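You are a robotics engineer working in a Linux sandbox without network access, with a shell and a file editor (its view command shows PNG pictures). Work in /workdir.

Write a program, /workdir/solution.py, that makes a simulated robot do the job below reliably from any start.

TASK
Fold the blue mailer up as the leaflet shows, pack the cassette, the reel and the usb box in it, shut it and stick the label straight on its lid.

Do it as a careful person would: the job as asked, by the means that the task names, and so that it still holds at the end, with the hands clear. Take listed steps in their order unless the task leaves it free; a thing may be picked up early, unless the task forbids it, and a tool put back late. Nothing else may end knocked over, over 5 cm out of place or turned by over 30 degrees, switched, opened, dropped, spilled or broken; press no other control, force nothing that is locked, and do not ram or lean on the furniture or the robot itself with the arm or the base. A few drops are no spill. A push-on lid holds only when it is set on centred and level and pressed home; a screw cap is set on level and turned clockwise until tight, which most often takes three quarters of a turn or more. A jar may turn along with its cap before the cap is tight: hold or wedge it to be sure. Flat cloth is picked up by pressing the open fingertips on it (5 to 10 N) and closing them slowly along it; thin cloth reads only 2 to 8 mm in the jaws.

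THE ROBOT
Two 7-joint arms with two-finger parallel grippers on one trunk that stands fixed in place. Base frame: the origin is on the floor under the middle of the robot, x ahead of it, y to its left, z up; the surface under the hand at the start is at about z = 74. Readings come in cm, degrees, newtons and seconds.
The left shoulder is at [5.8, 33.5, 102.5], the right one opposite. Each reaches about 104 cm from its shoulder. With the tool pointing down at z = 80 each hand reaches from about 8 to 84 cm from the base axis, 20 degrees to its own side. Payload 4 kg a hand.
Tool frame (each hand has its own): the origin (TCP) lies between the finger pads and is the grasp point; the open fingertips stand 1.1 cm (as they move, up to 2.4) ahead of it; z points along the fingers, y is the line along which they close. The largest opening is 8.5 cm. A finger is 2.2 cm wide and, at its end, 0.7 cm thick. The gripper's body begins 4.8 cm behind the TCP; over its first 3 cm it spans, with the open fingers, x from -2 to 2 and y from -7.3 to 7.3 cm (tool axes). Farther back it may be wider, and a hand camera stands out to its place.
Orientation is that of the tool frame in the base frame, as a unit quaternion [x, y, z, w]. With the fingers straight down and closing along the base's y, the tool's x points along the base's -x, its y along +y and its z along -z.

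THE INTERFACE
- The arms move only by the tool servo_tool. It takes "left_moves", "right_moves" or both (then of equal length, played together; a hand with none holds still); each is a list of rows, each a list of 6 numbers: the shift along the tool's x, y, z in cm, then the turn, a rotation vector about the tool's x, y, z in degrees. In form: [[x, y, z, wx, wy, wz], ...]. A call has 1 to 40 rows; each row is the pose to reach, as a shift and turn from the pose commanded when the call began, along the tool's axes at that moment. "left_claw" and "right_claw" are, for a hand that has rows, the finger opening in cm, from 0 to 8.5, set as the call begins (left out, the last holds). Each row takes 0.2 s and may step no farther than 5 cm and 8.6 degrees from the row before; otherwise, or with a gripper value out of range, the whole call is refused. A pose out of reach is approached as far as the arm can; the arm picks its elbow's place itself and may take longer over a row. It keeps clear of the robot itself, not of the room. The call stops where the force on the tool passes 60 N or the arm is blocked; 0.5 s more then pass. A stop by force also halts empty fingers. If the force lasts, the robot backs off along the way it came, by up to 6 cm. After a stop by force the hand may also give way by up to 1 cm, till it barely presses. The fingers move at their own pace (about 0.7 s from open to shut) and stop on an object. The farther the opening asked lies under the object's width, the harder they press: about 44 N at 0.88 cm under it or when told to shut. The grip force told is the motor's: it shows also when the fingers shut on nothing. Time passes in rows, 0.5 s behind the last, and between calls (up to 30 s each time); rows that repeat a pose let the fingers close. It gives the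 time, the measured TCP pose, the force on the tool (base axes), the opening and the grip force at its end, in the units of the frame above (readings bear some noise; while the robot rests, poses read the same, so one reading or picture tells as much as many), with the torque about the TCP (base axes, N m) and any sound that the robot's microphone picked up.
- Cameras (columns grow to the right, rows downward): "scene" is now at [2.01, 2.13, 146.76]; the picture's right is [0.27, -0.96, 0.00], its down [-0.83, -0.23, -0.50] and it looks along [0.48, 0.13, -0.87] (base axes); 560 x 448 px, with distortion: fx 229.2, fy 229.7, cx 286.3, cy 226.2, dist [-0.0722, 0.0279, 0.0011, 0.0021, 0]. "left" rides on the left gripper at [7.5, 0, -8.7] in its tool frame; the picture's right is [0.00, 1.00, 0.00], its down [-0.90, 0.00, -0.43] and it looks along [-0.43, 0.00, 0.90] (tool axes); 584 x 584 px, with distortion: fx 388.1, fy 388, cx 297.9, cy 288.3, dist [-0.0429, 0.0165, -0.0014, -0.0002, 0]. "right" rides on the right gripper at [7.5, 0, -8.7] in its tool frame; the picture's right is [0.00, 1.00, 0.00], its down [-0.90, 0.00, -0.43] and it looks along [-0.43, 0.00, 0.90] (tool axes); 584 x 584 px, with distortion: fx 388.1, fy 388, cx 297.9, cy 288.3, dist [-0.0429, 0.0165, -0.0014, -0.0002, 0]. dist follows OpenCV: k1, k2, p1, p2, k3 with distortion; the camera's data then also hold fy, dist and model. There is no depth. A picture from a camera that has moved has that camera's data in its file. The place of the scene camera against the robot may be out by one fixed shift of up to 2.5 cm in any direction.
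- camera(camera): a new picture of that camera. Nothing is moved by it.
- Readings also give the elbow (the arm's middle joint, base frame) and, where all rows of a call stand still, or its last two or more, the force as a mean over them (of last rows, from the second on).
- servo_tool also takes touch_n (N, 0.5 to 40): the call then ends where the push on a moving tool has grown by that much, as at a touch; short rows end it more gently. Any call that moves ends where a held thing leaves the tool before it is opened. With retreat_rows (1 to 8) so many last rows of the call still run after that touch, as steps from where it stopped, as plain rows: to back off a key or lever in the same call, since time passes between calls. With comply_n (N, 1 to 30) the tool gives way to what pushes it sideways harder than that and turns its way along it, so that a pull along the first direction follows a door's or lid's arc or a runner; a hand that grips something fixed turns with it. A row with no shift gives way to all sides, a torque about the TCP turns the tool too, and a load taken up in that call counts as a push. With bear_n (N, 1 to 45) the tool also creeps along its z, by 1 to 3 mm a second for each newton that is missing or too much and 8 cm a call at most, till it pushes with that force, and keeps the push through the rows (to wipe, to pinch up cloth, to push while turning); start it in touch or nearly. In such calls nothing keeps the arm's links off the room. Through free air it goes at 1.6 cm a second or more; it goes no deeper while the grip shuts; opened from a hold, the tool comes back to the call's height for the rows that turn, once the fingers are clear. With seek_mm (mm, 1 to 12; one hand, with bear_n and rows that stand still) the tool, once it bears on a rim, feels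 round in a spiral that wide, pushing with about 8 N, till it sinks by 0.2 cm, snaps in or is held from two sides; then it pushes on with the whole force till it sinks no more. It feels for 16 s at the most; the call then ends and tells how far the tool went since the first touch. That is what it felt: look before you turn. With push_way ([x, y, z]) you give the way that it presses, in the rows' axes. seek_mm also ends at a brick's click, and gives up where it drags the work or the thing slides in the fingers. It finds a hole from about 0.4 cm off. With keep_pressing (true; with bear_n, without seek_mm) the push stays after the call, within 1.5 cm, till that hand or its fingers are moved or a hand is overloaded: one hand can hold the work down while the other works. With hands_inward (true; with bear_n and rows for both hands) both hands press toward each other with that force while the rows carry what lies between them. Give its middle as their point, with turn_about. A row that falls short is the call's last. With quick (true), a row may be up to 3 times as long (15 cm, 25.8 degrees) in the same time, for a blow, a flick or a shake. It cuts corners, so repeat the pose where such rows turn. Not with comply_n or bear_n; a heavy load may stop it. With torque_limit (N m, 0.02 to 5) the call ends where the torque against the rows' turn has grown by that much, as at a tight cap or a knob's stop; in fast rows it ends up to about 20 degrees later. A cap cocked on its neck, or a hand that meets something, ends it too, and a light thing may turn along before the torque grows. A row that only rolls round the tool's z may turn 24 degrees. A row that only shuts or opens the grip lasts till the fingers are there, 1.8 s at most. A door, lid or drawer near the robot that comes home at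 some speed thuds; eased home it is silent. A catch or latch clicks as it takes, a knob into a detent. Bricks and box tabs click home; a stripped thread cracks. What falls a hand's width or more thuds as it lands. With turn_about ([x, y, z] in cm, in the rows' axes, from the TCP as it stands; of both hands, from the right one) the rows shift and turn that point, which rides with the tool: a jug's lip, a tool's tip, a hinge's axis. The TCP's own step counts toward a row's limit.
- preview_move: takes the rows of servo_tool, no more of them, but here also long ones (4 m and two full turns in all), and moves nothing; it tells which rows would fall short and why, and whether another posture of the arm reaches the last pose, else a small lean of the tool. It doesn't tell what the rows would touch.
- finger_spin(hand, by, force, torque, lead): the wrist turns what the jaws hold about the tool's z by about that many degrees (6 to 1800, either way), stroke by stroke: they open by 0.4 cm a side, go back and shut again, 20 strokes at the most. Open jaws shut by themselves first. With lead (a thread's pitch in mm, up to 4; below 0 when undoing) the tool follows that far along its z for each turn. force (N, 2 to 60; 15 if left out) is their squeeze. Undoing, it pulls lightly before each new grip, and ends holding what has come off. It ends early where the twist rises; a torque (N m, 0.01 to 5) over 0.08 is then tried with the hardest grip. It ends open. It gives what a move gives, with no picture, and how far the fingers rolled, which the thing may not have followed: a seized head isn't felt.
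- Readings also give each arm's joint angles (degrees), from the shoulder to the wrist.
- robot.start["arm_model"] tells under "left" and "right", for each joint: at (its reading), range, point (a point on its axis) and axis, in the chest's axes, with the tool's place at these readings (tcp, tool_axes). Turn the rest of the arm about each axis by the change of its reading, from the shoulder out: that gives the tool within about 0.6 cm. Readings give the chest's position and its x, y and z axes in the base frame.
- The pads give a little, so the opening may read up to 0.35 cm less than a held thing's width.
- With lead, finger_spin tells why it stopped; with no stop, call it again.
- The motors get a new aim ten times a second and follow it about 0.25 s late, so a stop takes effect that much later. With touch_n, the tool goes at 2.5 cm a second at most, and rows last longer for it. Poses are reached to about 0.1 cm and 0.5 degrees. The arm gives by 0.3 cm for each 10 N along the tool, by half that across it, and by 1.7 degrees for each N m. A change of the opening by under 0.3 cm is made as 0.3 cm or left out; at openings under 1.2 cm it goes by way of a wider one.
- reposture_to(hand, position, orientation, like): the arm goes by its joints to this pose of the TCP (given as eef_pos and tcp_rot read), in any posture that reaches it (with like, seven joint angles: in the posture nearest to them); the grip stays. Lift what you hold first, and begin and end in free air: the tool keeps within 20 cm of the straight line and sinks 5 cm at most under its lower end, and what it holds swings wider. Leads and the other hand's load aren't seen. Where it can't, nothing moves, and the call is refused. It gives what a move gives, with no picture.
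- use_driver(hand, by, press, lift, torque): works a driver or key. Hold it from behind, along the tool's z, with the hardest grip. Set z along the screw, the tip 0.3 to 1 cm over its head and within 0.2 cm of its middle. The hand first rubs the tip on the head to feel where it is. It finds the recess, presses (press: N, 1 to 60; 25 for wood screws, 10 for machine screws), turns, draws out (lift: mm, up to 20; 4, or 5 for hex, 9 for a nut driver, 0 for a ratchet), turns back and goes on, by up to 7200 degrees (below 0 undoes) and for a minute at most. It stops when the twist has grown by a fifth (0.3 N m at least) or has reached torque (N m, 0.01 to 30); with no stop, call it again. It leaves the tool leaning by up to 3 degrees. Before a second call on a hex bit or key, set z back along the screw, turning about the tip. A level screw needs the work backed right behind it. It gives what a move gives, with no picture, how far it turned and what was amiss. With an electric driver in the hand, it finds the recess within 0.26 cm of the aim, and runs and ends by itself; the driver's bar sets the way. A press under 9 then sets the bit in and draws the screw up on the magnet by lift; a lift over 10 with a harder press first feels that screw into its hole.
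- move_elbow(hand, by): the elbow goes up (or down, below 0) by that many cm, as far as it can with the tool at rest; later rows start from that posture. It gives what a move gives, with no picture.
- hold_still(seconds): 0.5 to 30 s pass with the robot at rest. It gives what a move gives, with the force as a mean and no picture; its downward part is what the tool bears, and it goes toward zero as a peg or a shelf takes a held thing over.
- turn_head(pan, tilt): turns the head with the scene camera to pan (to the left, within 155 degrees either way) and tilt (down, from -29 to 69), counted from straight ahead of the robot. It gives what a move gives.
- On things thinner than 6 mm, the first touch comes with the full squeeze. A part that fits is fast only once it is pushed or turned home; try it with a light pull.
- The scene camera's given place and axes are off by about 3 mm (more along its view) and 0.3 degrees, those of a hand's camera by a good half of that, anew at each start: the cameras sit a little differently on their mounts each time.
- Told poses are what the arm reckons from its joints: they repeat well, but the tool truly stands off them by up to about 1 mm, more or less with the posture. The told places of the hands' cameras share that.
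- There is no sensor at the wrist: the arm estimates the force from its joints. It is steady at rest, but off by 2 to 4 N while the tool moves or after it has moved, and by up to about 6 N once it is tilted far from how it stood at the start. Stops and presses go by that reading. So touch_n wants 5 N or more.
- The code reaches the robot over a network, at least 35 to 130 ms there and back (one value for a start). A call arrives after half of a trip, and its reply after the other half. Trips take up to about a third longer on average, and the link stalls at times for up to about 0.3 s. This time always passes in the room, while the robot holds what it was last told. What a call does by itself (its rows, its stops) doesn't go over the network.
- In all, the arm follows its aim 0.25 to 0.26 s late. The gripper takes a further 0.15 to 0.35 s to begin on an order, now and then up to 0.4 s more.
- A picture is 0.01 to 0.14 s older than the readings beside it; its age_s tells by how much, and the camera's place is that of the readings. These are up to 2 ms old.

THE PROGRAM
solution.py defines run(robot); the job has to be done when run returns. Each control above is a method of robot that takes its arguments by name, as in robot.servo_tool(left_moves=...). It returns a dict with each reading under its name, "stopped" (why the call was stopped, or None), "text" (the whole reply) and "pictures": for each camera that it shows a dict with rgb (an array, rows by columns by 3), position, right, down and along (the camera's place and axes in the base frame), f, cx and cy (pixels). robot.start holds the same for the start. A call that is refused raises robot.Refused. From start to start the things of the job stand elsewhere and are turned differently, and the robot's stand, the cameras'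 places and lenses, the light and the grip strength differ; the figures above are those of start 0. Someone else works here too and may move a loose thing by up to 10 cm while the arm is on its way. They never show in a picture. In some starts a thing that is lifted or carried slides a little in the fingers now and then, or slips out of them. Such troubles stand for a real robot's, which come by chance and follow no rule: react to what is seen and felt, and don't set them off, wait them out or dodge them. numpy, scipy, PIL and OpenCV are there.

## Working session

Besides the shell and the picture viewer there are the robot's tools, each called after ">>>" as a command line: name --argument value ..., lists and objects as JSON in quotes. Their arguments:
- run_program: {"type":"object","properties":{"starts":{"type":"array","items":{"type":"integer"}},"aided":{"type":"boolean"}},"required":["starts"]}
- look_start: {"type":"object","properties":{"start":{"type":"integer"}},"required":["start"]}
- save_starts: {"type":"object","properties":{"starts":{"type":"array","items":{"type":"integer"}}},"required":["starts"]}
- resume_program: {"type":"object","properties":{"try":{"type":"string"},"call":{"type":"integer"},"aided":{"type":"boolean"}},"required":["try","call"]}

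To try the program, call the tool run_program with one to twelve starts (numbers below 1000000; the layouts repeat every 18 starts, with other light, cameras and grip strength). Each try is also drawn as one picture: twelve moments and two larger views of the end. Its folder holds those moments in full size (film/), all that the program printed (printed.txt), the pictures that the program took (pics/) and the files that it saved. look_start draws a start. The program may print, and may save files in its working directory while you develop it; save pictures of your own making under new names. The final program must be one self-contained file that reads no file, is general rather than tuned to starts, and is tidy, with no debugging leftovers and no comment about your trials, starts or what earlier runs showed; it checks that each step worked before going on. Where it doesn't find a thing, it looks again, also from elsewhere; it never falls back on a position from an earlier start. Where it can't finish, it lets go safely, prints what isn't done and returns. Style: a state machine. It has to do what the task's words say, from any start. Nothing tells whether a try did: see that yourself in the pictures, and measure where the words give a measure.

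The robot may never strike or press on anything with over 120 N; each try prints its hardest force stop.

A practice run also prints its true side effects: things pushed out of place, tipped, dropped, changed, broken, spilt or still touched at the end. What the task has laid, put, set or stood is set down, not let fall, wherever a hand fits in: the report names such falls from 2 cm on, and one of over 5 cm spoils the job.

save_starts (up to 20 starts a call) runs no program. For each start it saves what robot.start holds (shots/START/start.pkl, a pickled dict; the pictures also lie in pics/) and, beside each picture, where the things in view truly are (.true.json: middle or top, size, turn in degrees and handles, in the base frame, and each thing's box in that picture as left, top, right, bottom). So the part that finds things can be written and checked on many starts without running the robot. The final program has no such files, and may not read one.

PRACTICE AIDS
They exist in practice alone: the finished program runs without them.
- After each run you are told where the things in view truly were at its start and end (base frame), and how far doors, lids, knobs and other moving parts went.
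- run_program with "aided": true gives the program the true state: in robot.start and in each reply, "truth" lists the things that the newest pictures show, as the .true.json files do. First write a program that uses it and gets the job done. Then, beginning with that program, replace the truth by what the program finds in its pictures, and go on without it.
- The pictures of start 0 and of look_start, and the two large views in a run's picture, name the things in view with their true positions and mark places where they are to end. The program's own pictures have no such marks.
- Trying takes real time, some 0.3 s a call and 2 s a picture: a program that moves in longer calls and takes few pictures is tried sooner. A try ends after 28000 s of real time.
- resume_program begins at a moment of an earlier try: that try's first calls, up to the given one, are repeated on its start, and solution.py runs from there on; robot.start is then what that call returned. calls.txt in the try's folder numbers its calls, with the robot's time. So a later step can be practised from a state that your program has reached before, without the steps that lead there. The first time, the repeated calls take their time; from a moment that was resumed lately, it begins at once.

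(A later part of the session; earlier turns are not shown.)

>>> run_program --starts '[6]' --aided true

```text
start 6: the program ran to its end; ended at 169 s after 64 calls; force stops 0; side effects: tm mailer is still touched; picture: runs/020_start6/film.png
truly, at the start (base frame, cm): blue mailer middle [45.4, 0.3, 74.1], turned -85.0 degrees; cassette middle [76.5, -14.7, 74.8], turned -70.0 degrees; blue mailer inside top [45.8, 0.3, 74.3], turned -85.0 degrees; reel middle [45.3, -29.3, 74.8], turned -78.0 degrees; usb box middle [64.8, -19.9, 74.8], turned 152.0 degrees; label middle [50.0, 43.0, 81.5], turned -73.0 degrees; blue mailer left back ear middle [53.0, 12.6, 74.1], turned to 0.0 degrees (shut 90.0, open 0.0); blue mailer left outer wall middle [44.2, 12.9, 74.1], turned to -0.0 degrees (shut 90.0, open 0.0); blue mailer left wall top middle [43.8, 16.4, 74.1], turned to 0.0 degrees (shut 90.0, open 0.0); blue mailer left lid wing middle [61.9, 12.6, 74.1], turned to 0.0 degrees (shut 90.0, open 0.0); blue mailer left inner wall middle [43.5, 19.9, 74.1], turned to 0.0 degrees (shut 90.0, open 0.0); blue mailer back wall middle [54.2, 1.2, 74.1], turned to -0.0 degrees (shut 90.0, open 0.0); blue mailer right inner wall middle [47.2, -19.3, 74.1], turned to 0.0 degrees (shut 90.0, open 0.0); blue mailer lid middle [62.9, 2.0, 74.1], turned to -0.0 degrees (shut 90.0, open 0.0); blue mailer right wall top middle [46.9, -15.8, 74.1], turned to 0.0 degrees (shut 90.0, open 0.0); blue mailer left front ear middle [35.5, 10.9, 74.1], turned to -0.0 degrees (shut 90.0, open 0.0)
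truly, at the end (base frame, cm): blue mailer middle [44.9, -0.2, 74.1], turned -87.0 degrees; cassette middle [76.5, -14.7, 74.8], turned -70.0 degrees; blue mailer inside top [45.3, -0.2, 74.3], turned -87.0 degrees; reel middle [45.3, -29.3, 74.8], turned -78.0 degrees; usb box middle [64.8, -19.9, 74.8], turned 152.0 degrees; label middle [50.0, 43.0, 81.5], turned -73.0 degrees; blue mailer front wall middle [38.3, -0.5, 77.2], turned to 73.1 degrees (shut 90.0, open 0.0); blue mailer back wall middle [51.9, 0.2, 77.1], turned to 66.6 degrees (shut 90.0, open 0.0); blue mailer right front ear middle [41.2, -10.0, 77.8], turned to 76.1 degrees (shut 90.0, open 0.0); blue mailer right back ear middle [50.1, -9.5, 78.0], turned to 76.4 degrees (shut 90.0, open 0.0); blue mailer left lid wing middle [54.7, 10.9, 85.2], turned to 0.1 degrees (shut 90.0, open 0.0); blue mailer left back ear middle [49.1, 9.6, 78.0], turned to 77.5 degrees (shut 90.0, open 0.0); blue mailer left front ear middle [40.2, 9.3, 77.8], turned to 71.6 degrees (shut 90.0, open 0.0); blue mailer right outer wall middle [45.6, -12.8, 74.2], turned to 0.1 degrees (shut 90.0, open 0.0); blue mailer lid middle [55.2, 0.3, 85.2], turned to 0.8 degrees (shut 90.0, open 0.0); blue mailer left outer wall middle [44.3, 12.4, 74.2], turned to 0.5 degrees (shut 90.0, open 0.0)
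truly, parts that move: blue mailer left back ear turns from 90 (shut) to 0 (open) degrees: 0 at the start, 0 to 134.6 on the way, 77.5 at the end; blue mailer left outer wall turns from 90 (shut) to 0 (open) degrees: -0 at the start, -0 to 2 on the way, 0.5 at the end; blue mailer left wall top turns from 90 (shut) to 0 (open) degrees: 0 at the start, -1.1 to 11.2 on the way, -1.1 at the end; blue mailer left lid wing turns from 90 (shut) to 0 (open) degrees: 0 at the start, 0 to 0.1 on the way, 0.1 at the end; blue mailer left inner wall turns from 90 (shut) to 0 (open) degrees: 0 at the start, 0 to 44.3 on the way, 17.7 at the end; blue mailer back wall turns from 90 (shut) to 0 (open) degrees: -0 at the start, -0 to 128.1 on the way, 66.6 at the end; blue mailer right inner wall turns from 90 (shut) to 0 (open) degrees: 0 at the start, 0 to 0 on the way, 0 at the end; blue mailer lid turns from 90 (shut) to 0 (open) degrees: -0 at the start, -0.6 to 9.9 on the way, 0.8 at the end
lt: back=67 front=75 LFE=132 RBE=76 RFE=76 | 45.1,0.4,-86.9 t0 | lF[2,3,1]L[-1,0,1] rF[3,3,19]L[-8,-8,34] 
126 released: back=67 front=73 LFE=77 RBE=76 RFE=76 | 45.1,0.4,-86.9 t0 | lF[0,0,0]L[0,1,0] rF[3,3,19]L[-8,-8,34] 
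130 left back ear: back=71 front=73 LBE=135 LFE=77 RBE=76 RFE=76 | 45.1,0.4,-86.8 t0 | lF[0,2,0]L[0,0,0] rF[3,3,18]L[-8,-8,34] 
138 dwelt: back=69 front=73 LBE=133 LFE=77 RBE=76 RFE=76 | 45.1,0.4,-86.8 t0 | lF[0,1,1]L[-1,1,3] rF[3,3,19]L[-8,-8,34] 
140 released: back=67 front=73 LBE=78 LFE=77 RBE=76 RFE=76 | 45.1,0.4,-86.8 t0 | lF[3,0,-1]L[-1,0,1] rF[3,3,19]L[-8,-8,34] 
146 pry: back=67 front=73 LBE=78 LFE=77 RBE=76 RFE=76 | 44.9,0.1,-87.1 t0 | lF[0,11,3]L[-3,8,7] rF[1,0,21]L[-13,-15,42] 
147 pry: back=67 front=73 LBE=78 LFE=77 RBE=76 RFE=76 | 44.9,-0.0,-87.1 t0 | lF[0,12,2]L[-2,10,6] rF[1,-2,23]L[-14,-16,43] 
150 lifted: back=67 front=73 LBE=78 LFE=77 LI=44 LT=11 RBE=76 RFE=76 | 44.9,-0.2,-87.0 t0 | lF[-2,8,6]L[-4,6,9] rF[0,-3,24]L[-15,-18,45] 
151 free: back=67 front=73 LBE=78 LFE=77 LI=18 LT=-1 RBE=76 RFE=76 | 44.9,-0.2,-87.0 t0 | lF[-1,-1,0]L[-1,0,3] rF[0,-3,24]L[-15,-18,45] 
157 up 57: back=67 front=73 LBE=78 LFE=77 LI=18 LT=-1 RBE=76 RFE=76 | 44.9,-0.2,-87.0 t0 | lF[2,2,0]L[-1,-1,3] rF[0,-3,24]L[-15,-18,45] 
158 up 92: back=67 front=73 LBE=78 LFE=77 LT=-1 RBE=76 RFE=76 | 44.9,-0.2,-87.0 t0 | lF[-1,4,0]L[0,-1,0] rF[0,-3,24]L[-15,-18,45] 
160 roll 93: back=67 front=73 LBE=78 LFE=77 LT=-1 RBE=76 RFE=76 | 44.9,-0.2,-87.0 t0 | lF[0,2,1]L[-1,1,2] rF[-1,-3,25]L[-15,-18,45] 
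160 roll 113: back=67 front=73 LBE=78 LFE=77 LT=-1 RBE=76 RFE=76 | 44.9,-0.2,-87.0 t0 | lF[0,1,1]L[1,-1,-2] rF[-1,-4,24]L[-15,-18,45] 
162 roll 132: back=67 front=73 LBE=78 LFE=77 LT=-1 RBE=76 RFE=76 | 44.9,-0.2,-87.0 t0 | lF[0,3,1]L[1,-1,-3] rF[-1,-3,24]L[-15,-18,45] 
163 roll 150: back=67 front=73 LBE=78 LFE=75 LI=18 LT=-1 RBE=76 RFE=76 | 44.9,-0.2,-87.0 t0 | lF[0,0,0]L[-1,0,0] rF[-1,-3,24]L[-15,-18,45] 
164 roll 165: back=67 front=73 LBE=78 LFE=72 LI=18 LT=-1 RBE=76 RFE=76 | 44.9,-0.2,-87.0 t0 | lF[0,-1,0]L[-2,0,3] rF[-1,-3,24]L[-15,-17,45] 
166 shut 0.32: back=67 front=73 LBE=78 LFE=72 LI=18 LT=-1 RBE=76 RFE=76 | 44.9,-0.2,-87.0 t0 | lF[0,-2,-1]L[0,0,0] rF[-1,-3,24]L[-15,-17,45] 
168 open: back=67 front=73 LBE=78 LFE=72 LI=18 LT=-1 RBE=76 RFE=76 | 44.9,-0.2,-87.0 t0 | lF[1,-1,-2]L[-1,0,1] rF[0,-3,24]L[-15,-17,45] 
169 away: back=67 front=73 LBE=78 LFE=72 lid=1 RBE=76 RFE=76 | 44.9,-0.2,-87.0 t0 | lF[-1,1,-1]L[-2,1,5] rF[0,-3,24]L[-15,-17,45] 
real 300.5679466724396
```

```bash
cd /workdir; ls src runs | head -80; cat src/mk.sh
```

```text
runs:
002_start8
003_start6
004_start9
005_start9
006_start9
007_start9
008_start9
009_start9
010_start9
011_start6
012_start9
013_start9
014_start9
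015_start9
016_start27
016_start45
016_start9
017_start9
018_start9
019_start9
020_start6

src:
a_base.py
b_hands.py
c_mailer.py
e10.py
e8.py
e9.py
fake.py
mk.sh
x_dev.py
#!/bin/sh
# usage: mk.sh file...  (joined after the common parts)
cd /workdir/src && cat a_base.py b_hands.py c_mailer.py "$@" > ../solution.py && python3 -m py_compile ../solution.py
```

```bash
cd /workdir/src; cat a_base.py b_hands.py
```

```text
import math
import numpy as np
import cv2
from scipy.spatial.transform import Rotation as Rot

TABLE = 74.0
SIDE = {'left': -1, 'right': 1}
CAM_AT = np.array([7.5, 0, -8.7])
CAM_AXES = np.array([[0, 1, 0], [-0.9023, 0, -0.4311], [-0.4311, 0, 0.9023]]).T
UP = np.array([0, 0, 1.0])
JOINT_STIFFNESS = np.array([60e3] * 4 + [40e3] * 3)


class Failed(Exception):
    """A step that did not work."""


def vec(*v):
    return np.array(v, float)


def unit(v):
    v = np.asarray(v, float)
    return v / np.linalg.norm(v)


def wrap(a, about=0.0, period=360.0):
    return (a - about + period / 2) % period - period / 2 + about


def turn(axis, deg):
    return cv2.Rodrigues(np.asarray(axis, float) * math.radians(deg))[0]


def heading(deg):
    return vec(math.cos(math.radians(deg)), math.sin(math.radians(deg)), 0)


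def tool(lean_x, lean_y, camera):
    """Tool axes: the wrist leans toward +x and +y by these degrees, the camera stands at that heading."""
    return turn((-lean_y, lean_x, 0), 1) @ turn(UP, camera) @ np.diag([1.0, -1, -1])


def untool(R, hand):
    """The arguments of tool() for these axes, with the heading in the range that this wrist can turn through."""
    up = -R[:, 2]
    size = math.hypot(up[0], up[1])
    lean = up[:2] / max(size, 1e-9) * math.degrees(math.atan2(size, up[2]))
    x = turn((-lean[1], lean[0], 0), -1) @ R[:, 0]
    return vec(*lean, wrap(math.degrees(math.atan2(x[1], x[0])), 60 * SIDE[hand]))


def tip_length(opening):
    """How far the fingertips stand ahead of the TCP."""
    return math.sqrt(5.715 ** 2 - (opening / 2 - 0.53) ** 2) - 3.3


def corner(R, way, opening=0.0):
    """The point of the fingertips, in tool axes, that lies farthest along a direction."""
    d = np.clip(8 * R.T @ way, -1, 1)
    return vec(1.1 * d[0], (opening / 2 + 0.7) * d[1], tip_length(opening))


def ramp(x, xs, ys):
    return float(np.interp(x, xs, ys))


def other(hand):
    return 'left' if hand == 'right' else 'right'


class Hands:
    """Moves the arms along poses (position, axes) given in the base frame."""

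    def __init__(self, robot):
        self.robot = robot
        self.last = dict(robot.start)
        self.aim = {h: self.pose(h) for h in SIDE}

    def pose(self, hand):
        return vec(*self.last[hand + '_eef_pos']), Rot.from_quat(self.last[hand + '_tcp_rot']).as_matrix()

    def force(self, hand):
        return vec(*self.last[hand + '_wrist_force'])

    def opening(self, hand):
        return self.last[hand + '_gripper_width']

    def lag(self, hand):
        return self.pose(hand)[0] - self.aim[hand][0]

    def softness(self, hand):
        """The matrix that takes a force on the fingertips to how far the arm's joints let them give."""
        model = self.robot.start['arm_model'][hand]
        R, t, points, axes = np.eye(3), np.zeros(3), [], []
        for now, then, point, axis in zip(self.last[hand + '_joint angles'], model['at'], model['point'], model['axis']):
            points.append(R @ point + t)
            axes.append(R @ axis)
            E = turn(unit(axis), now - then)
            R, t = R @ E, t + R @ (point - E @ point)
        J = np.cross(axes, R @ model['tcp'] + t - np.array(points)).T
        return J @ np.diag(1 / JOINT_STIFFNESS) @ J.T

    def load(self, hand):
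        """The force on the tool, told from how far it stands off its aim."""
        return np.linalg.solve(self.softness(hand), self.lag(hand))

    def pushing(self, hand, pose, force):
        """The aim that makes the tool, stopped at this pose, push with this force."""
        return pose[0] + self.softness(hand) @ force, pose[1]

    def rows(self, hand, poses, step):
        out, (p0, R0) = [], self.aim[hand]
        for p1, R1 in poses:
            a0, a1 = untool(R0, hand), untool(R1, hand)
            angle = np.linalg.norm(a1 - a0) * (1 + 0.004 * np.hypot(*np.maximum(abs(a0[:2]), abs(a1[:2]))))
            n = max(1, math.ceil(np.linalg.norm(p1 - p0) / step), math.ceil(angle / 7.5))
            out += [(p0 + (p1 - p0) * k / n, tool(*(a0 + (a1 - a0) * k / n))) for k in range(1, n + 1)]
            p0, R0 = p1, R1
        return out

    def move(self, paths, claws=None, step=4.0, rest=0, **how):
        """Runs each hand through its poses; returns why it stopped early, or None."""
        rows = {h: self.rows(h, poses, step) for h, poses in paths.items()}
        n = max(map(len, rows.values())) + rest
        rows = {h: r + r[-1:] * (n - len(r)) for h, r in rows.items()}
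        claws = {h + '_claw': float(w) for h, w in (claws or {}).items() if w is not None}
        while n:
            size = min(n, 40)
            for h, r in rows.items():
                for k in range(1, size):
                    if np.trace(self.aim[h][1].T @ r[k][1]) < -0.8:
                        size = k
                        break
            args = {}
            for h, r in rows.items():
                p0, R0 = self.aim[h]
                args[h + '_moves'] = [[*map(float, R0.T @ (p - p0)), *map(float, Rot.from_matrix(R0.T @ R).as_rotvec(degrees=True))]
                                      for p, R in r[:size]]
            self.last.update(self.robot.servo_tool(**args, **claws, **how))
            why = self.last['stopped'] or ('out of reach' if 'out of reach' in self.last['text'] else None)
            for h in rows:
                self.aim[h] = self.pose(h) if why else rows[h][size - 1]
                rows[h] = rows[h][size:]
            if why:
                return why
            n, claws = n - size, {}
        return None

    def go(self, hand, *poses, claw=None, **how):
        why = self.move({hand: poses}, {hand: claw}, **how)
        if why:
            raise Failed(f'the {hand} hand was stopped: {why}')

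    def both(self, left, right, claws=(None, None), **how):
        why = self.move({'left': left, 'right': right}, dict(zip(SIDE, claws)), **how)
        if why:
            raise Failed(f'the hands were stopped: {why}')

    def raised(self, hand, height):
        """The present aim, moved straight up to at least this height over the table."""
        p, R = self.aim[hand]
        return vec(p[0], p[1], max(p[2], TABLE + height)), R

    def wait(self, seconds):
        self.last.update(self.robot.hold_still(seconds=seconds))

    def picture(self, camera):
        self.last.update(self.robot.camera(camera=camera))
        return self.last['pictures'][camera]
```

```bash
cd /workdir/src; cat c_mailer.py x_dev.py e10.py
```

```text
CARD = 0.3


def mailer_panels():
    """The blank as name: (parent, point on the crease, its axis, outline). X runs along the box, Y toward the lid."""
    def strip(x, y0, y1):
        return [(-x, y0), (x, y0), (x, y1), (-x, y1)]
    tuck = [(7.8, 23.06), (7.8, 26.6), (7.5, 27.75), (6.65, 28.6), (5.5, 28.9)]
    panels = {'base': (None, (0, 0), (1, 0), strip(9.32, -5.65, 5.65)),
              'front': ('base', (0, -5.65), (-1, 0), strip(9.1, -12.12, -5.65)),
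              'back': ('base', (0, 5.65), (1, 0), strip(9.1, 5.65, 12.14)),
              'lid': ('back', (0, 12.14), (1, 0), strip(8.18, 12.14, 23.06)),
              'tuck': ('lid', (0, 23.06), (1, 0), tuck + [(-x, y) for x, y in tuck[::-1]])}
    ear = [(9.0, 6.0), (14.2, 6.0), (14.2, 10.35), (11.7, 11.75), (9.0, 11.9)]
    sides = {'outer': ('base', [(9.32, -5.8), (15.83, -5.8), (15.83, 5.8), (9.32, 5.8)]),
             'top': ('outer', [(15.83, -5.35), (16.5, -5.35), (16.5, 5.35), (15.83, 5.35)]),
             'inner': ('top', [(16.5, -5.33), (22.7, -5.05), (22.7, 5.05), (16.5, 5.33)]),
             'back ear': ('back', ear),
             'front ear': ('front', [(x, -y) for x, y in ear]),
             'wing': ('lid', [(8.18, 12.3), (9.6, 12.7), (11.0, 13.65), (12.4, 15.1), (13.75, 17.05), (13.75, 20.4), (8.18, 22.35)])}
    for hand, s in SIDE.items():
        for name, (parent, outline) in sides.items():
            panels[f'{hand} {name}'] = (f'{hand} {parent}' if parent in sides else parent, (s * outline[0][0], 0), (0, -s),
                                        [(s * x, y) for x, y in outline])
    return {name: (parent, vec(*at, CARD / 2), vec(*axis, 0), np.array(outline, float))
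            for name, (parent, at, axis, outline) in panels.items()}


PANELS = mailer_panels()


class Mailer:
    """Where the mailer lies and how far each crease is folded."""

    def __init__(self, x, y, yaw, folds=None):
        self.x, self.y, self.yaw = x, y, yaw
        self.folds = {name: 0.0 for name in PANELS}
        self.folds.update(folds or {})

    def folded(self, folds):
        return Mailer(self.x, self.y, self.yaw, {**self.folds, **folds})

    def frame(self, panel='base'):
        """Axes and origin that take a point of the flat blank to where that panel now has it."""
        parent, at, axis, _ = PANELS[panel]
        if parent is None:
            R0, t0 = turn(UP, self.yaw), vec(self.x, self.y, TABLE)
            at = PANELS['back'][1]
            axis = -axis
        else:
            R0, t0 = self.frame(parent)
        R = turn(axis, self.folds[panel])
        return R0 @ R, t0 + R0 @ (at - R @ at)

    def point(self, x, y, z=0.0, panel='base'):
        R, t = self.frame(panel)
        return R @ vec(x, y, z) + t

    def tool(self, lean_x, lean_y, camera=-90):
        return turn(UP, self.yaw) @ tool(lean_x, lean_y, camera)

    def tip_at(self, x, y, z, R, opening=0.0):
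        """The pose with the lowest point of the fingertips at this place of the mailer's frame."""
        return self.point(x, y, z) - R @ corner(R, -UP, opening), R

    def way(self, x, y, z=0.0):
        return turn(UP, self.yaw) @ vec(x, y, z)

    def face_push(self, panel, x, y, R, gap=0.0, tip=None):
        """The pose in which the fingertips touch the panel's outer face at this point of the blank."""
        if tip is None:
            tip = corner(R, self.frame(panel)[0][:, 2])
        return self.point(x, y, -gap, panel) - R @ tip, R

    def edge_push(self, panel, x, y, along, R, overlap, gap=0.0, opening=0.0):
        """The pose in which the panel's edge lies on the side of the shut fingers, this far up from their tips.

        Where the tips would then pass through the panel, they touch its face instead."""
        P = self.frame(panel)[0]
        edge, inward, z = self.point(x, y, 0, panel), P[:, 2], R[:, 2]
        outward = P @ vec(along[1], -along[0], 0)
        toward = unit(np.cross(P @ vec(*along, 0), z))
        toward *= np.sign(toward @ (inward - outward))
        depth = z @ inward
        if depth > 0:
            z, toward = unit(z - depth * inward), inward
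        return edge + overlap * z - gap * toward - R @ corner(R, toward, opening), R


# ---- experiment helpers (truth based)
import time
NAMES = {'back wall': 'back', 'front wall': 'front', 'lid': 'lid', 'tuck flap': 'tuck'}
for _h in SIDE:
    NAMES.update({f'{_h} outer wall': f'{_h} outer', f'{_h} wall top': f'{_h} top', f'{_h} inner wall': f'{_h} inner',
                  f'{_h} back ear': f'{_h} back ear', f'{_h} front ear': f'{_h} front ear', f'{_h} lid wing': f'{_h} wing'})
PIV = {'back': (0, 5.65), 'front': (0, -5.65), 'left outer': (-9.32, 0), 'right outer': (9.32, 0)}
def tr(b):
    return {NAMES.get(t['name'].replace('blue mailer ', ''), t['name']): t for t in b.last['truth']}
def true_box(b, old=None):
    T = tr(b); m = T['blue mailer']
    src = []; dst = []
    for n, q in PIV.items():
        if n in T: src.append(q); dst.append(T[n]['pivot'][:2])
    folds = dict(old.folds) if old else {}
    folds.update({n: t['now'] for n, t in T.items() if n in PANELS and 'now' in t})
    M0 = Mailer(0, 0, 0, folds)
    for n in ('lid', 'tuck', 'left top', 'right top', 'left inner', 'right inner'):
        if n in T:
            ch = n; ok = True
            while PANELS[ch][0] != 'base':
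                ch = PANELS[ch][0]; ok &= ch in T or abs(folds.get(ch, 0)) < 1
            if ok: src.append(M0.point(*PANELS[n][1], n)[:2]); dst.append(T[n]['pivot'][:2])
    if len(src) < 2: src.append((0, 0)); dst.append(m['centre'][:2])
    src = np.array(src, float); dst = np.array(dst, float)
    s = src - src.mean(0); d = dst - dst.mean(0); a0 = math.radians(m['yaw'])
    a = math.atan2((s[:, 0] * d[:, 1] - s[:, 1] * d[:, 0]).sum() + 40 * math.sin(a0), (s * d).sum() + 40 * math.cos(a0))
    c = dst.mean(0) - turn(UP, math.degrees(a))[:2, :2] @ src.mean(0)
    return Mailer(c[0], c[1], math.degrees(a), folds)
def short(n): return ''.join(w[0] for w in n.split()).upper() if ' ' in n else n
def show(b, tag):
    if 'truth' not in b.last: print(tag); return
    T = tr(b); m = T.get('blue mailer', {})
    s = ' '.join(f"{short(n)}={t['now']:.0f}" for n, t in sorted(T.items()) if 'now' in t and abs(t['now']) > 0.6)
    f = ' '.join(f"{h[0]}F{np.round(b.force(h)).astype(int).tolist()}L{np.round(b.load(h)).astype(int).tolist()}".replace(' ', '') for h in SIDE)
    snd = [l for l in b.last['text'].split('\n') if 'sound' in l or 'heard' in l or 'short' in l]
    for h in SIDE: LOG.append((h, b.last[h + '_joint angles'], b.lag(h), b.force(h), b.last[h + '_torque']))
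    M = true_box(b) if m else Mailer(0, 0, 0)
    print(f"{b.last.get('time_s', 0):.0f} {tag}: {s} | {M.x:.1f},{M.y:.1f},{M.yaw:.1f} t{m.get('tilt')} | {f} {snd or ''}")
LOG = []
def savelog():
    import pickle; pickle.dump(LOG, open('log.pkl', 'wb'))


class Job:
    def __init__(self, robot):
        self.b = Hands(robot)
        self.M = true_box(self.b)

    def sync(self, **folds):
        self.M = true_box(self.b, self.M.folded({k.replace('_', ' '): v for k, v in folds.items()}))

    def hold(self, hand, x, y, R, force=22, brace=(0, 0), via=()):
        b, M = self.b, self.M
        b.go(hand, *via, M.tip_at(x, y, 0.9, R))
        on = M.tip_at(x, y, CARD, R)
        b.go(hand, on, b.pushing(hand, on, M.way(0, 0, -force / 2)), b.pushing(hand, on, M.way(*brace, -force)), rest=1)

    def let_go(self, hand, *via):
        p, R = self.b.pose(hand)
        self.b.go(hand, (p, R), (p + 1.5 * UP, R), *via)

    def pry(self, hand, edge, inward, R, force, angles):
        """edge(a): pose at the edge; pushes with the force, then follows."""
        b = self.b
        start = edge(0)
        b.go(hand, (start[0] - 1.5 * inward + 1.5 * UP, R), (start[0] - 1.0 * inward - 0.1 * UP, R))
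        extra = b.softness(hand) @ (force * inward - 2 * UP)
        for _ in range(3):
            b.go(hand, (start[0] + extra, R), step=0.7, rest=1); show(b, 'pry')
            short = force - (-b.load(hand) @ inward)
            if short < 2:
                break
            extra += b.softness(hand) @ ((short + 1) * inward)
        at = b.pose(hand)[0] - start[0]
        at[2] = 0
        b.go(hand, *[(edge(a)[0] + at + b.softness(hand) @ (force * inward), R) for a in angles], rest=4)
        return at

    def open_up(self):
        b, M = self.b, self.M
        far, near = M.tool(8, 0, 90), M.tool(0, 0)
        b.both([M.tip_at(-3.5, -14.2, 15, near), M.tip_at(-3.5, -14.2, 2, near)], [M.tip_at(16, 9, 24, far), M.tip_at(3, 9, 8, far)], (0, 0))
        self.hold('right', 3, 9, far, 26, (0, -4)); show(b, 'hold back')
        edge = lambda a: M.folded({'base': a}).edge_push('front', -3.5, -12.12, (1, 0), near, 0.05)
        at = self.pry('left', edge, M.way(0, 1), near, 12, (3, 8, 14, 20, 26, 31, 36, 42)); show(b, 'lift')
        R = M.tool(0, -30)
        arc = lambda a: self.M.folded({'front': a, 'back': 0}).edge_push('front', -3.5, -12.12, (1, 0), R, 2.0)
        b.go('left', M.tip_at(-3.5, -12, 12, near), M.tip_at(-3.5, -15, 11, near), M.tip_at(-3.5, -15, 4, R), M.tip_at(-3.5, -14, 0.2, R), arc(28), step=3); show(b, 'under')
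        self.let_go('right', M.tip_at(3, 9, 4, far), M.tip_at(4, 0, 4, far))
        self.hold('right', 4, 0, far); show(b, 'hold base')
        b.go('left', *map(arc, (35, 42, 50)), rest=2); show(b, 'front 50')
        self.sync(front=20, back=11)
        M = self.M
        b.go('left', arc(38), M.tip_at(-3.5, -16, 3, R), M.tip_at(-3.5, -14, 8, R), M.tip_at(-4, -3.3, 7, M.tool(-10, -41))); show(b, 'front free')

    def back_wall(self):
        b, M = self.b, self.M
        far, Rs = M.tool(8, 0, 90), M.tool(40, -5, 90)
        self.let_go('right', M.tip_at(4, 0, 4, far), M.tip_at(10, 10, 12, far), M.tip_at(13, 25.5, 12, Rs))
        self.hold('left', -4, -3.3, M.tool(-10, -41)); show(b, 'hold front')
        self.sync(); M = self.M

        def raise_lid(a):
            R = M.tool(ramp(a, (20, 70), (40, 50)), ramp(a, (30, 80), (-5, 16)), 90)
            return M.folded({'back': a, 'lid': 0, 'tuck': 0}).edge_push('tuck', 7.8, 24.8, (0, 1), R, 2.0)

        def push_lid(a, s):
            R = M.tool(50, ramp(a, (90, 128), (20, 0)), 90)
            return M.folded({'back': a, 'lid': 0}).face_push('lid', 6.5, 5.65 + s, R)
        b.go('right', M.tip_at(12, 25.5, 0.4, Rs), raise_lid(9)); show(b, 'under lid')
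        b.go('right', *map(raise_lid, (13, 19, 25, 31, 38, 45, 52, 59, 66, 73, 80))); show(b, 'lid 80')
        b.go('right', push_lid(86, 17), push_lid(90, 13), push_lid(94, 10)); show(b, 'low')
        b.go('right', *[push_lid(a, 10) for a in (102, 112, 120, 126, 131)]); show(b, 'over')
        b.wait(8); show(b, 'dwelt')
        p, R = push_lid(90, 10)
        b.go('right', push_lid(120, 10), push_lid(105, 10), (p, R), (p + M.way(3, 5), R), (p + M.way(13, 6), R)); show(b, 'released')
        self.sync(back=77)

    def front_wall(self):
        b, M = self.b, self.M
        R0 = M.tool(0, -18)
        b.go('right', M.tip_at(26, 2, 14, M.tool(15, 0, 90)), M.tip_at(24, -4, 14, M.tool(10, 0, 180)), M.tip_at(16, -8, 12, M.tool(5, 0)))
        Rh = M.tool(-14, 0)
        self.let_go('left', M.tip_at(-4, -2, 2, M.tool(-10, -41)), M.tip_at(-4, 1.2, 2, Rh))
        self.hold('left', -4, 1.2, Rh); show(b, 'hold')
        self.sync(); M = self.M

        def arc(a):
            return M.folded({'front': a}).edge_push('front', 6, -12.12, (1, 0), M.tool(ramp(a, (30, 90), (0, 8)), -ramp(a, (90, 125), (18, 5))), 1.4)
        b.go('right', M.tip_at(6, -14.5, 5, R0), M.tip_at(6, -14.5, 0.2, R0), arc(23), *map(arc, range(32, 132, 9))); show(b, 'front over')
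        b.wait(8); show(b, 'dwelt')
        b.go('right', *map(arc, (115, 95, 75, 60)), M.tip_at(6, -12, 8, M.tool(0, -5))); show(b, 'released')
        self.sync(front=77)

    def ears(self, hand):
        b, s = self.b, SIDE[hand]
        for wall, t in (('front', -1), ('back', 1)):
            M, ear = self.M, f'{hand} {wall} ear'

            def arc(a, gap=0):
                R = M.tool(s * ramp(a, (30, 90), (45, 30)), ramp(a, (0, 60), (5, -10))) if t > 0 else M.tool(s * ramp(a, (0, 90), (8, 20)), 0)
                return M.folded({ear: a}).face_push(ear, s * ramp(a, (20, 60), (13.2, 12.8)), t * 8.4, R, gap)
            p, R = arc(0, 2.0)
            b.go(hand, (p + M.way(s * 6, 0, 6), R), (p + M.way(s * 2, 0, 0), R), (p, R), *map(arc, range(0, 130, 13)), arc(134)); show(b, ear)
            b.wait(7); show(b, 'dwelt')
            b.go(hand, *map(arc, (115, 95, 75)), M.tip_at(s * 16, 0, 4, M.tool(s * 30, -5))); show(b, 'released')
            self.sync(**{ear: 77})

    def swap(self, hand, x, y):
        b, M, s = self.b, self.M, SIDE[hand]
        Rh = M.tool(s * 10, -10, -90 + 30 * s)
        self.let_go(other(hand), M.tip_at(-s * 3.5, 0, 10, M.tool(-s * 14, -3)), M.tip_at(-s * 20, -6, 12, M.tool(-s * 15, 0)))
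        self.hold(hand, x, y, Rh, 25, via=[b.raised(hand, 12), M.tip_at(x, y, 10, Rh)]); show(b, 'swapped')
        self.sync()

    def side(self, hand):
        b, M, s = self.b, self.M, SIDE[hand]
        outer, top, inner = (f'{hand} {n}' for n in ('outer', 'top', 'inner'))
        state = lambda a, g: M.folded({outer: a, top: g / 2, inner: g / 2})
        R = M.tool(0, 0, 90 + 90 * s)
        b.go(hand, M.tip_at(s * 25, 0, 9, M.tool(0, 0)), M.tip_at(s * 25, 0, 3, R))
        edge = lambda g: state(0, g).edge_push(inner, s * 22.7, 0, (0, s), R, 0.05)
        self.pry(hand, edge, M.way(-s, 0), R, 11, (5, 12, 20, 28, 36, 44, 52)); show(b, 'lifted')
        R0 = M.tool(0, 0)
        b.go(hand, M.tip_at(s * 25, 0, 6, R)); show(b, 'free')
        self.sync(**{top: 10, inner: 10}); M = self.M
        W = 6.0
        up = lambda a, g: state(a, g).edge_push(inner, s * 22.7, 0, (0, s), M.tool(s * ramp(a, (25, 80), (0, 20)), 0), 1.6, 0, W)
        p, _ = up(0, 20)
        b.go(hand, (p + M.way(s * 1.5, 0, 5), R0), (p + M.way(s * 1.5, 0, 0), R0), claw=W)
        b.go(hand, up(0, 20), up(4, 28), *[up(a, 35) for a in (12, 21, 30, 39, 48, 57)]); show(b, 'up 57')
        b.go(hand, *[up(a, 35) for a in (66, 75, 84, 92)]); show(b, 'up 92')

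        def roll(g, w):
            R = M.tool(s * ramp(g, (100, 160), (20, 0)), 0)
            y = np.sign(R[:, 1] @ M.way(-s, 0))
            return state(ramp(g, (70, 100), (94, 90)), g).face_push(inner, s * 21.1, 0, R, tip=vec(0, y * (w / 2 + ramp(g, (70, 110), (0.7, 0))), tip_length(w)))
        b.go(hand, *[roll(g, W) for g in (45, 57, 69, 81, 93)]); show(b, 'roll 93')
        b.go(hand, *[roll(g, W) for g in (103, 113)]); show(b, 'roll 113')
        for g, w in ((132, 4.8), (150, 3.6), (165, 2.5)):
            b.go(hand, roll(g - 8, w + 0.5), roll(g, w), claw=w, rest=1); show(b, f'roll {g}')
        p = M.point(s * 9.0, 0, 2.8 + 2.39)
        b.go(hand, (p, R0), claw=0.4, rest=4); show(b, f'shut {b.opening(hand)}')
        b.go(hand, (p, R0), claw=4, rest=3); show(b, 'open')
        b.go(hand, (p + 9 * UP, R0)); show(b, 'away')
        self.sync(**{outer: 90, top: 90, inner: 90})


def run(robot):
    t0 = time.time()
    j = Job(robot); b = j.b
    try:
        j.open_up()
        j.back_wall()
        j.front_wall()
        b.picture('scene')
        j.ears('right')
        j.swap('right', 1.8, -1.5)
        b.picture('scene')
        j.ears('left')
        j.side('left')
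    finally:
        savelog()
        print('real', time.time() - t0)
```

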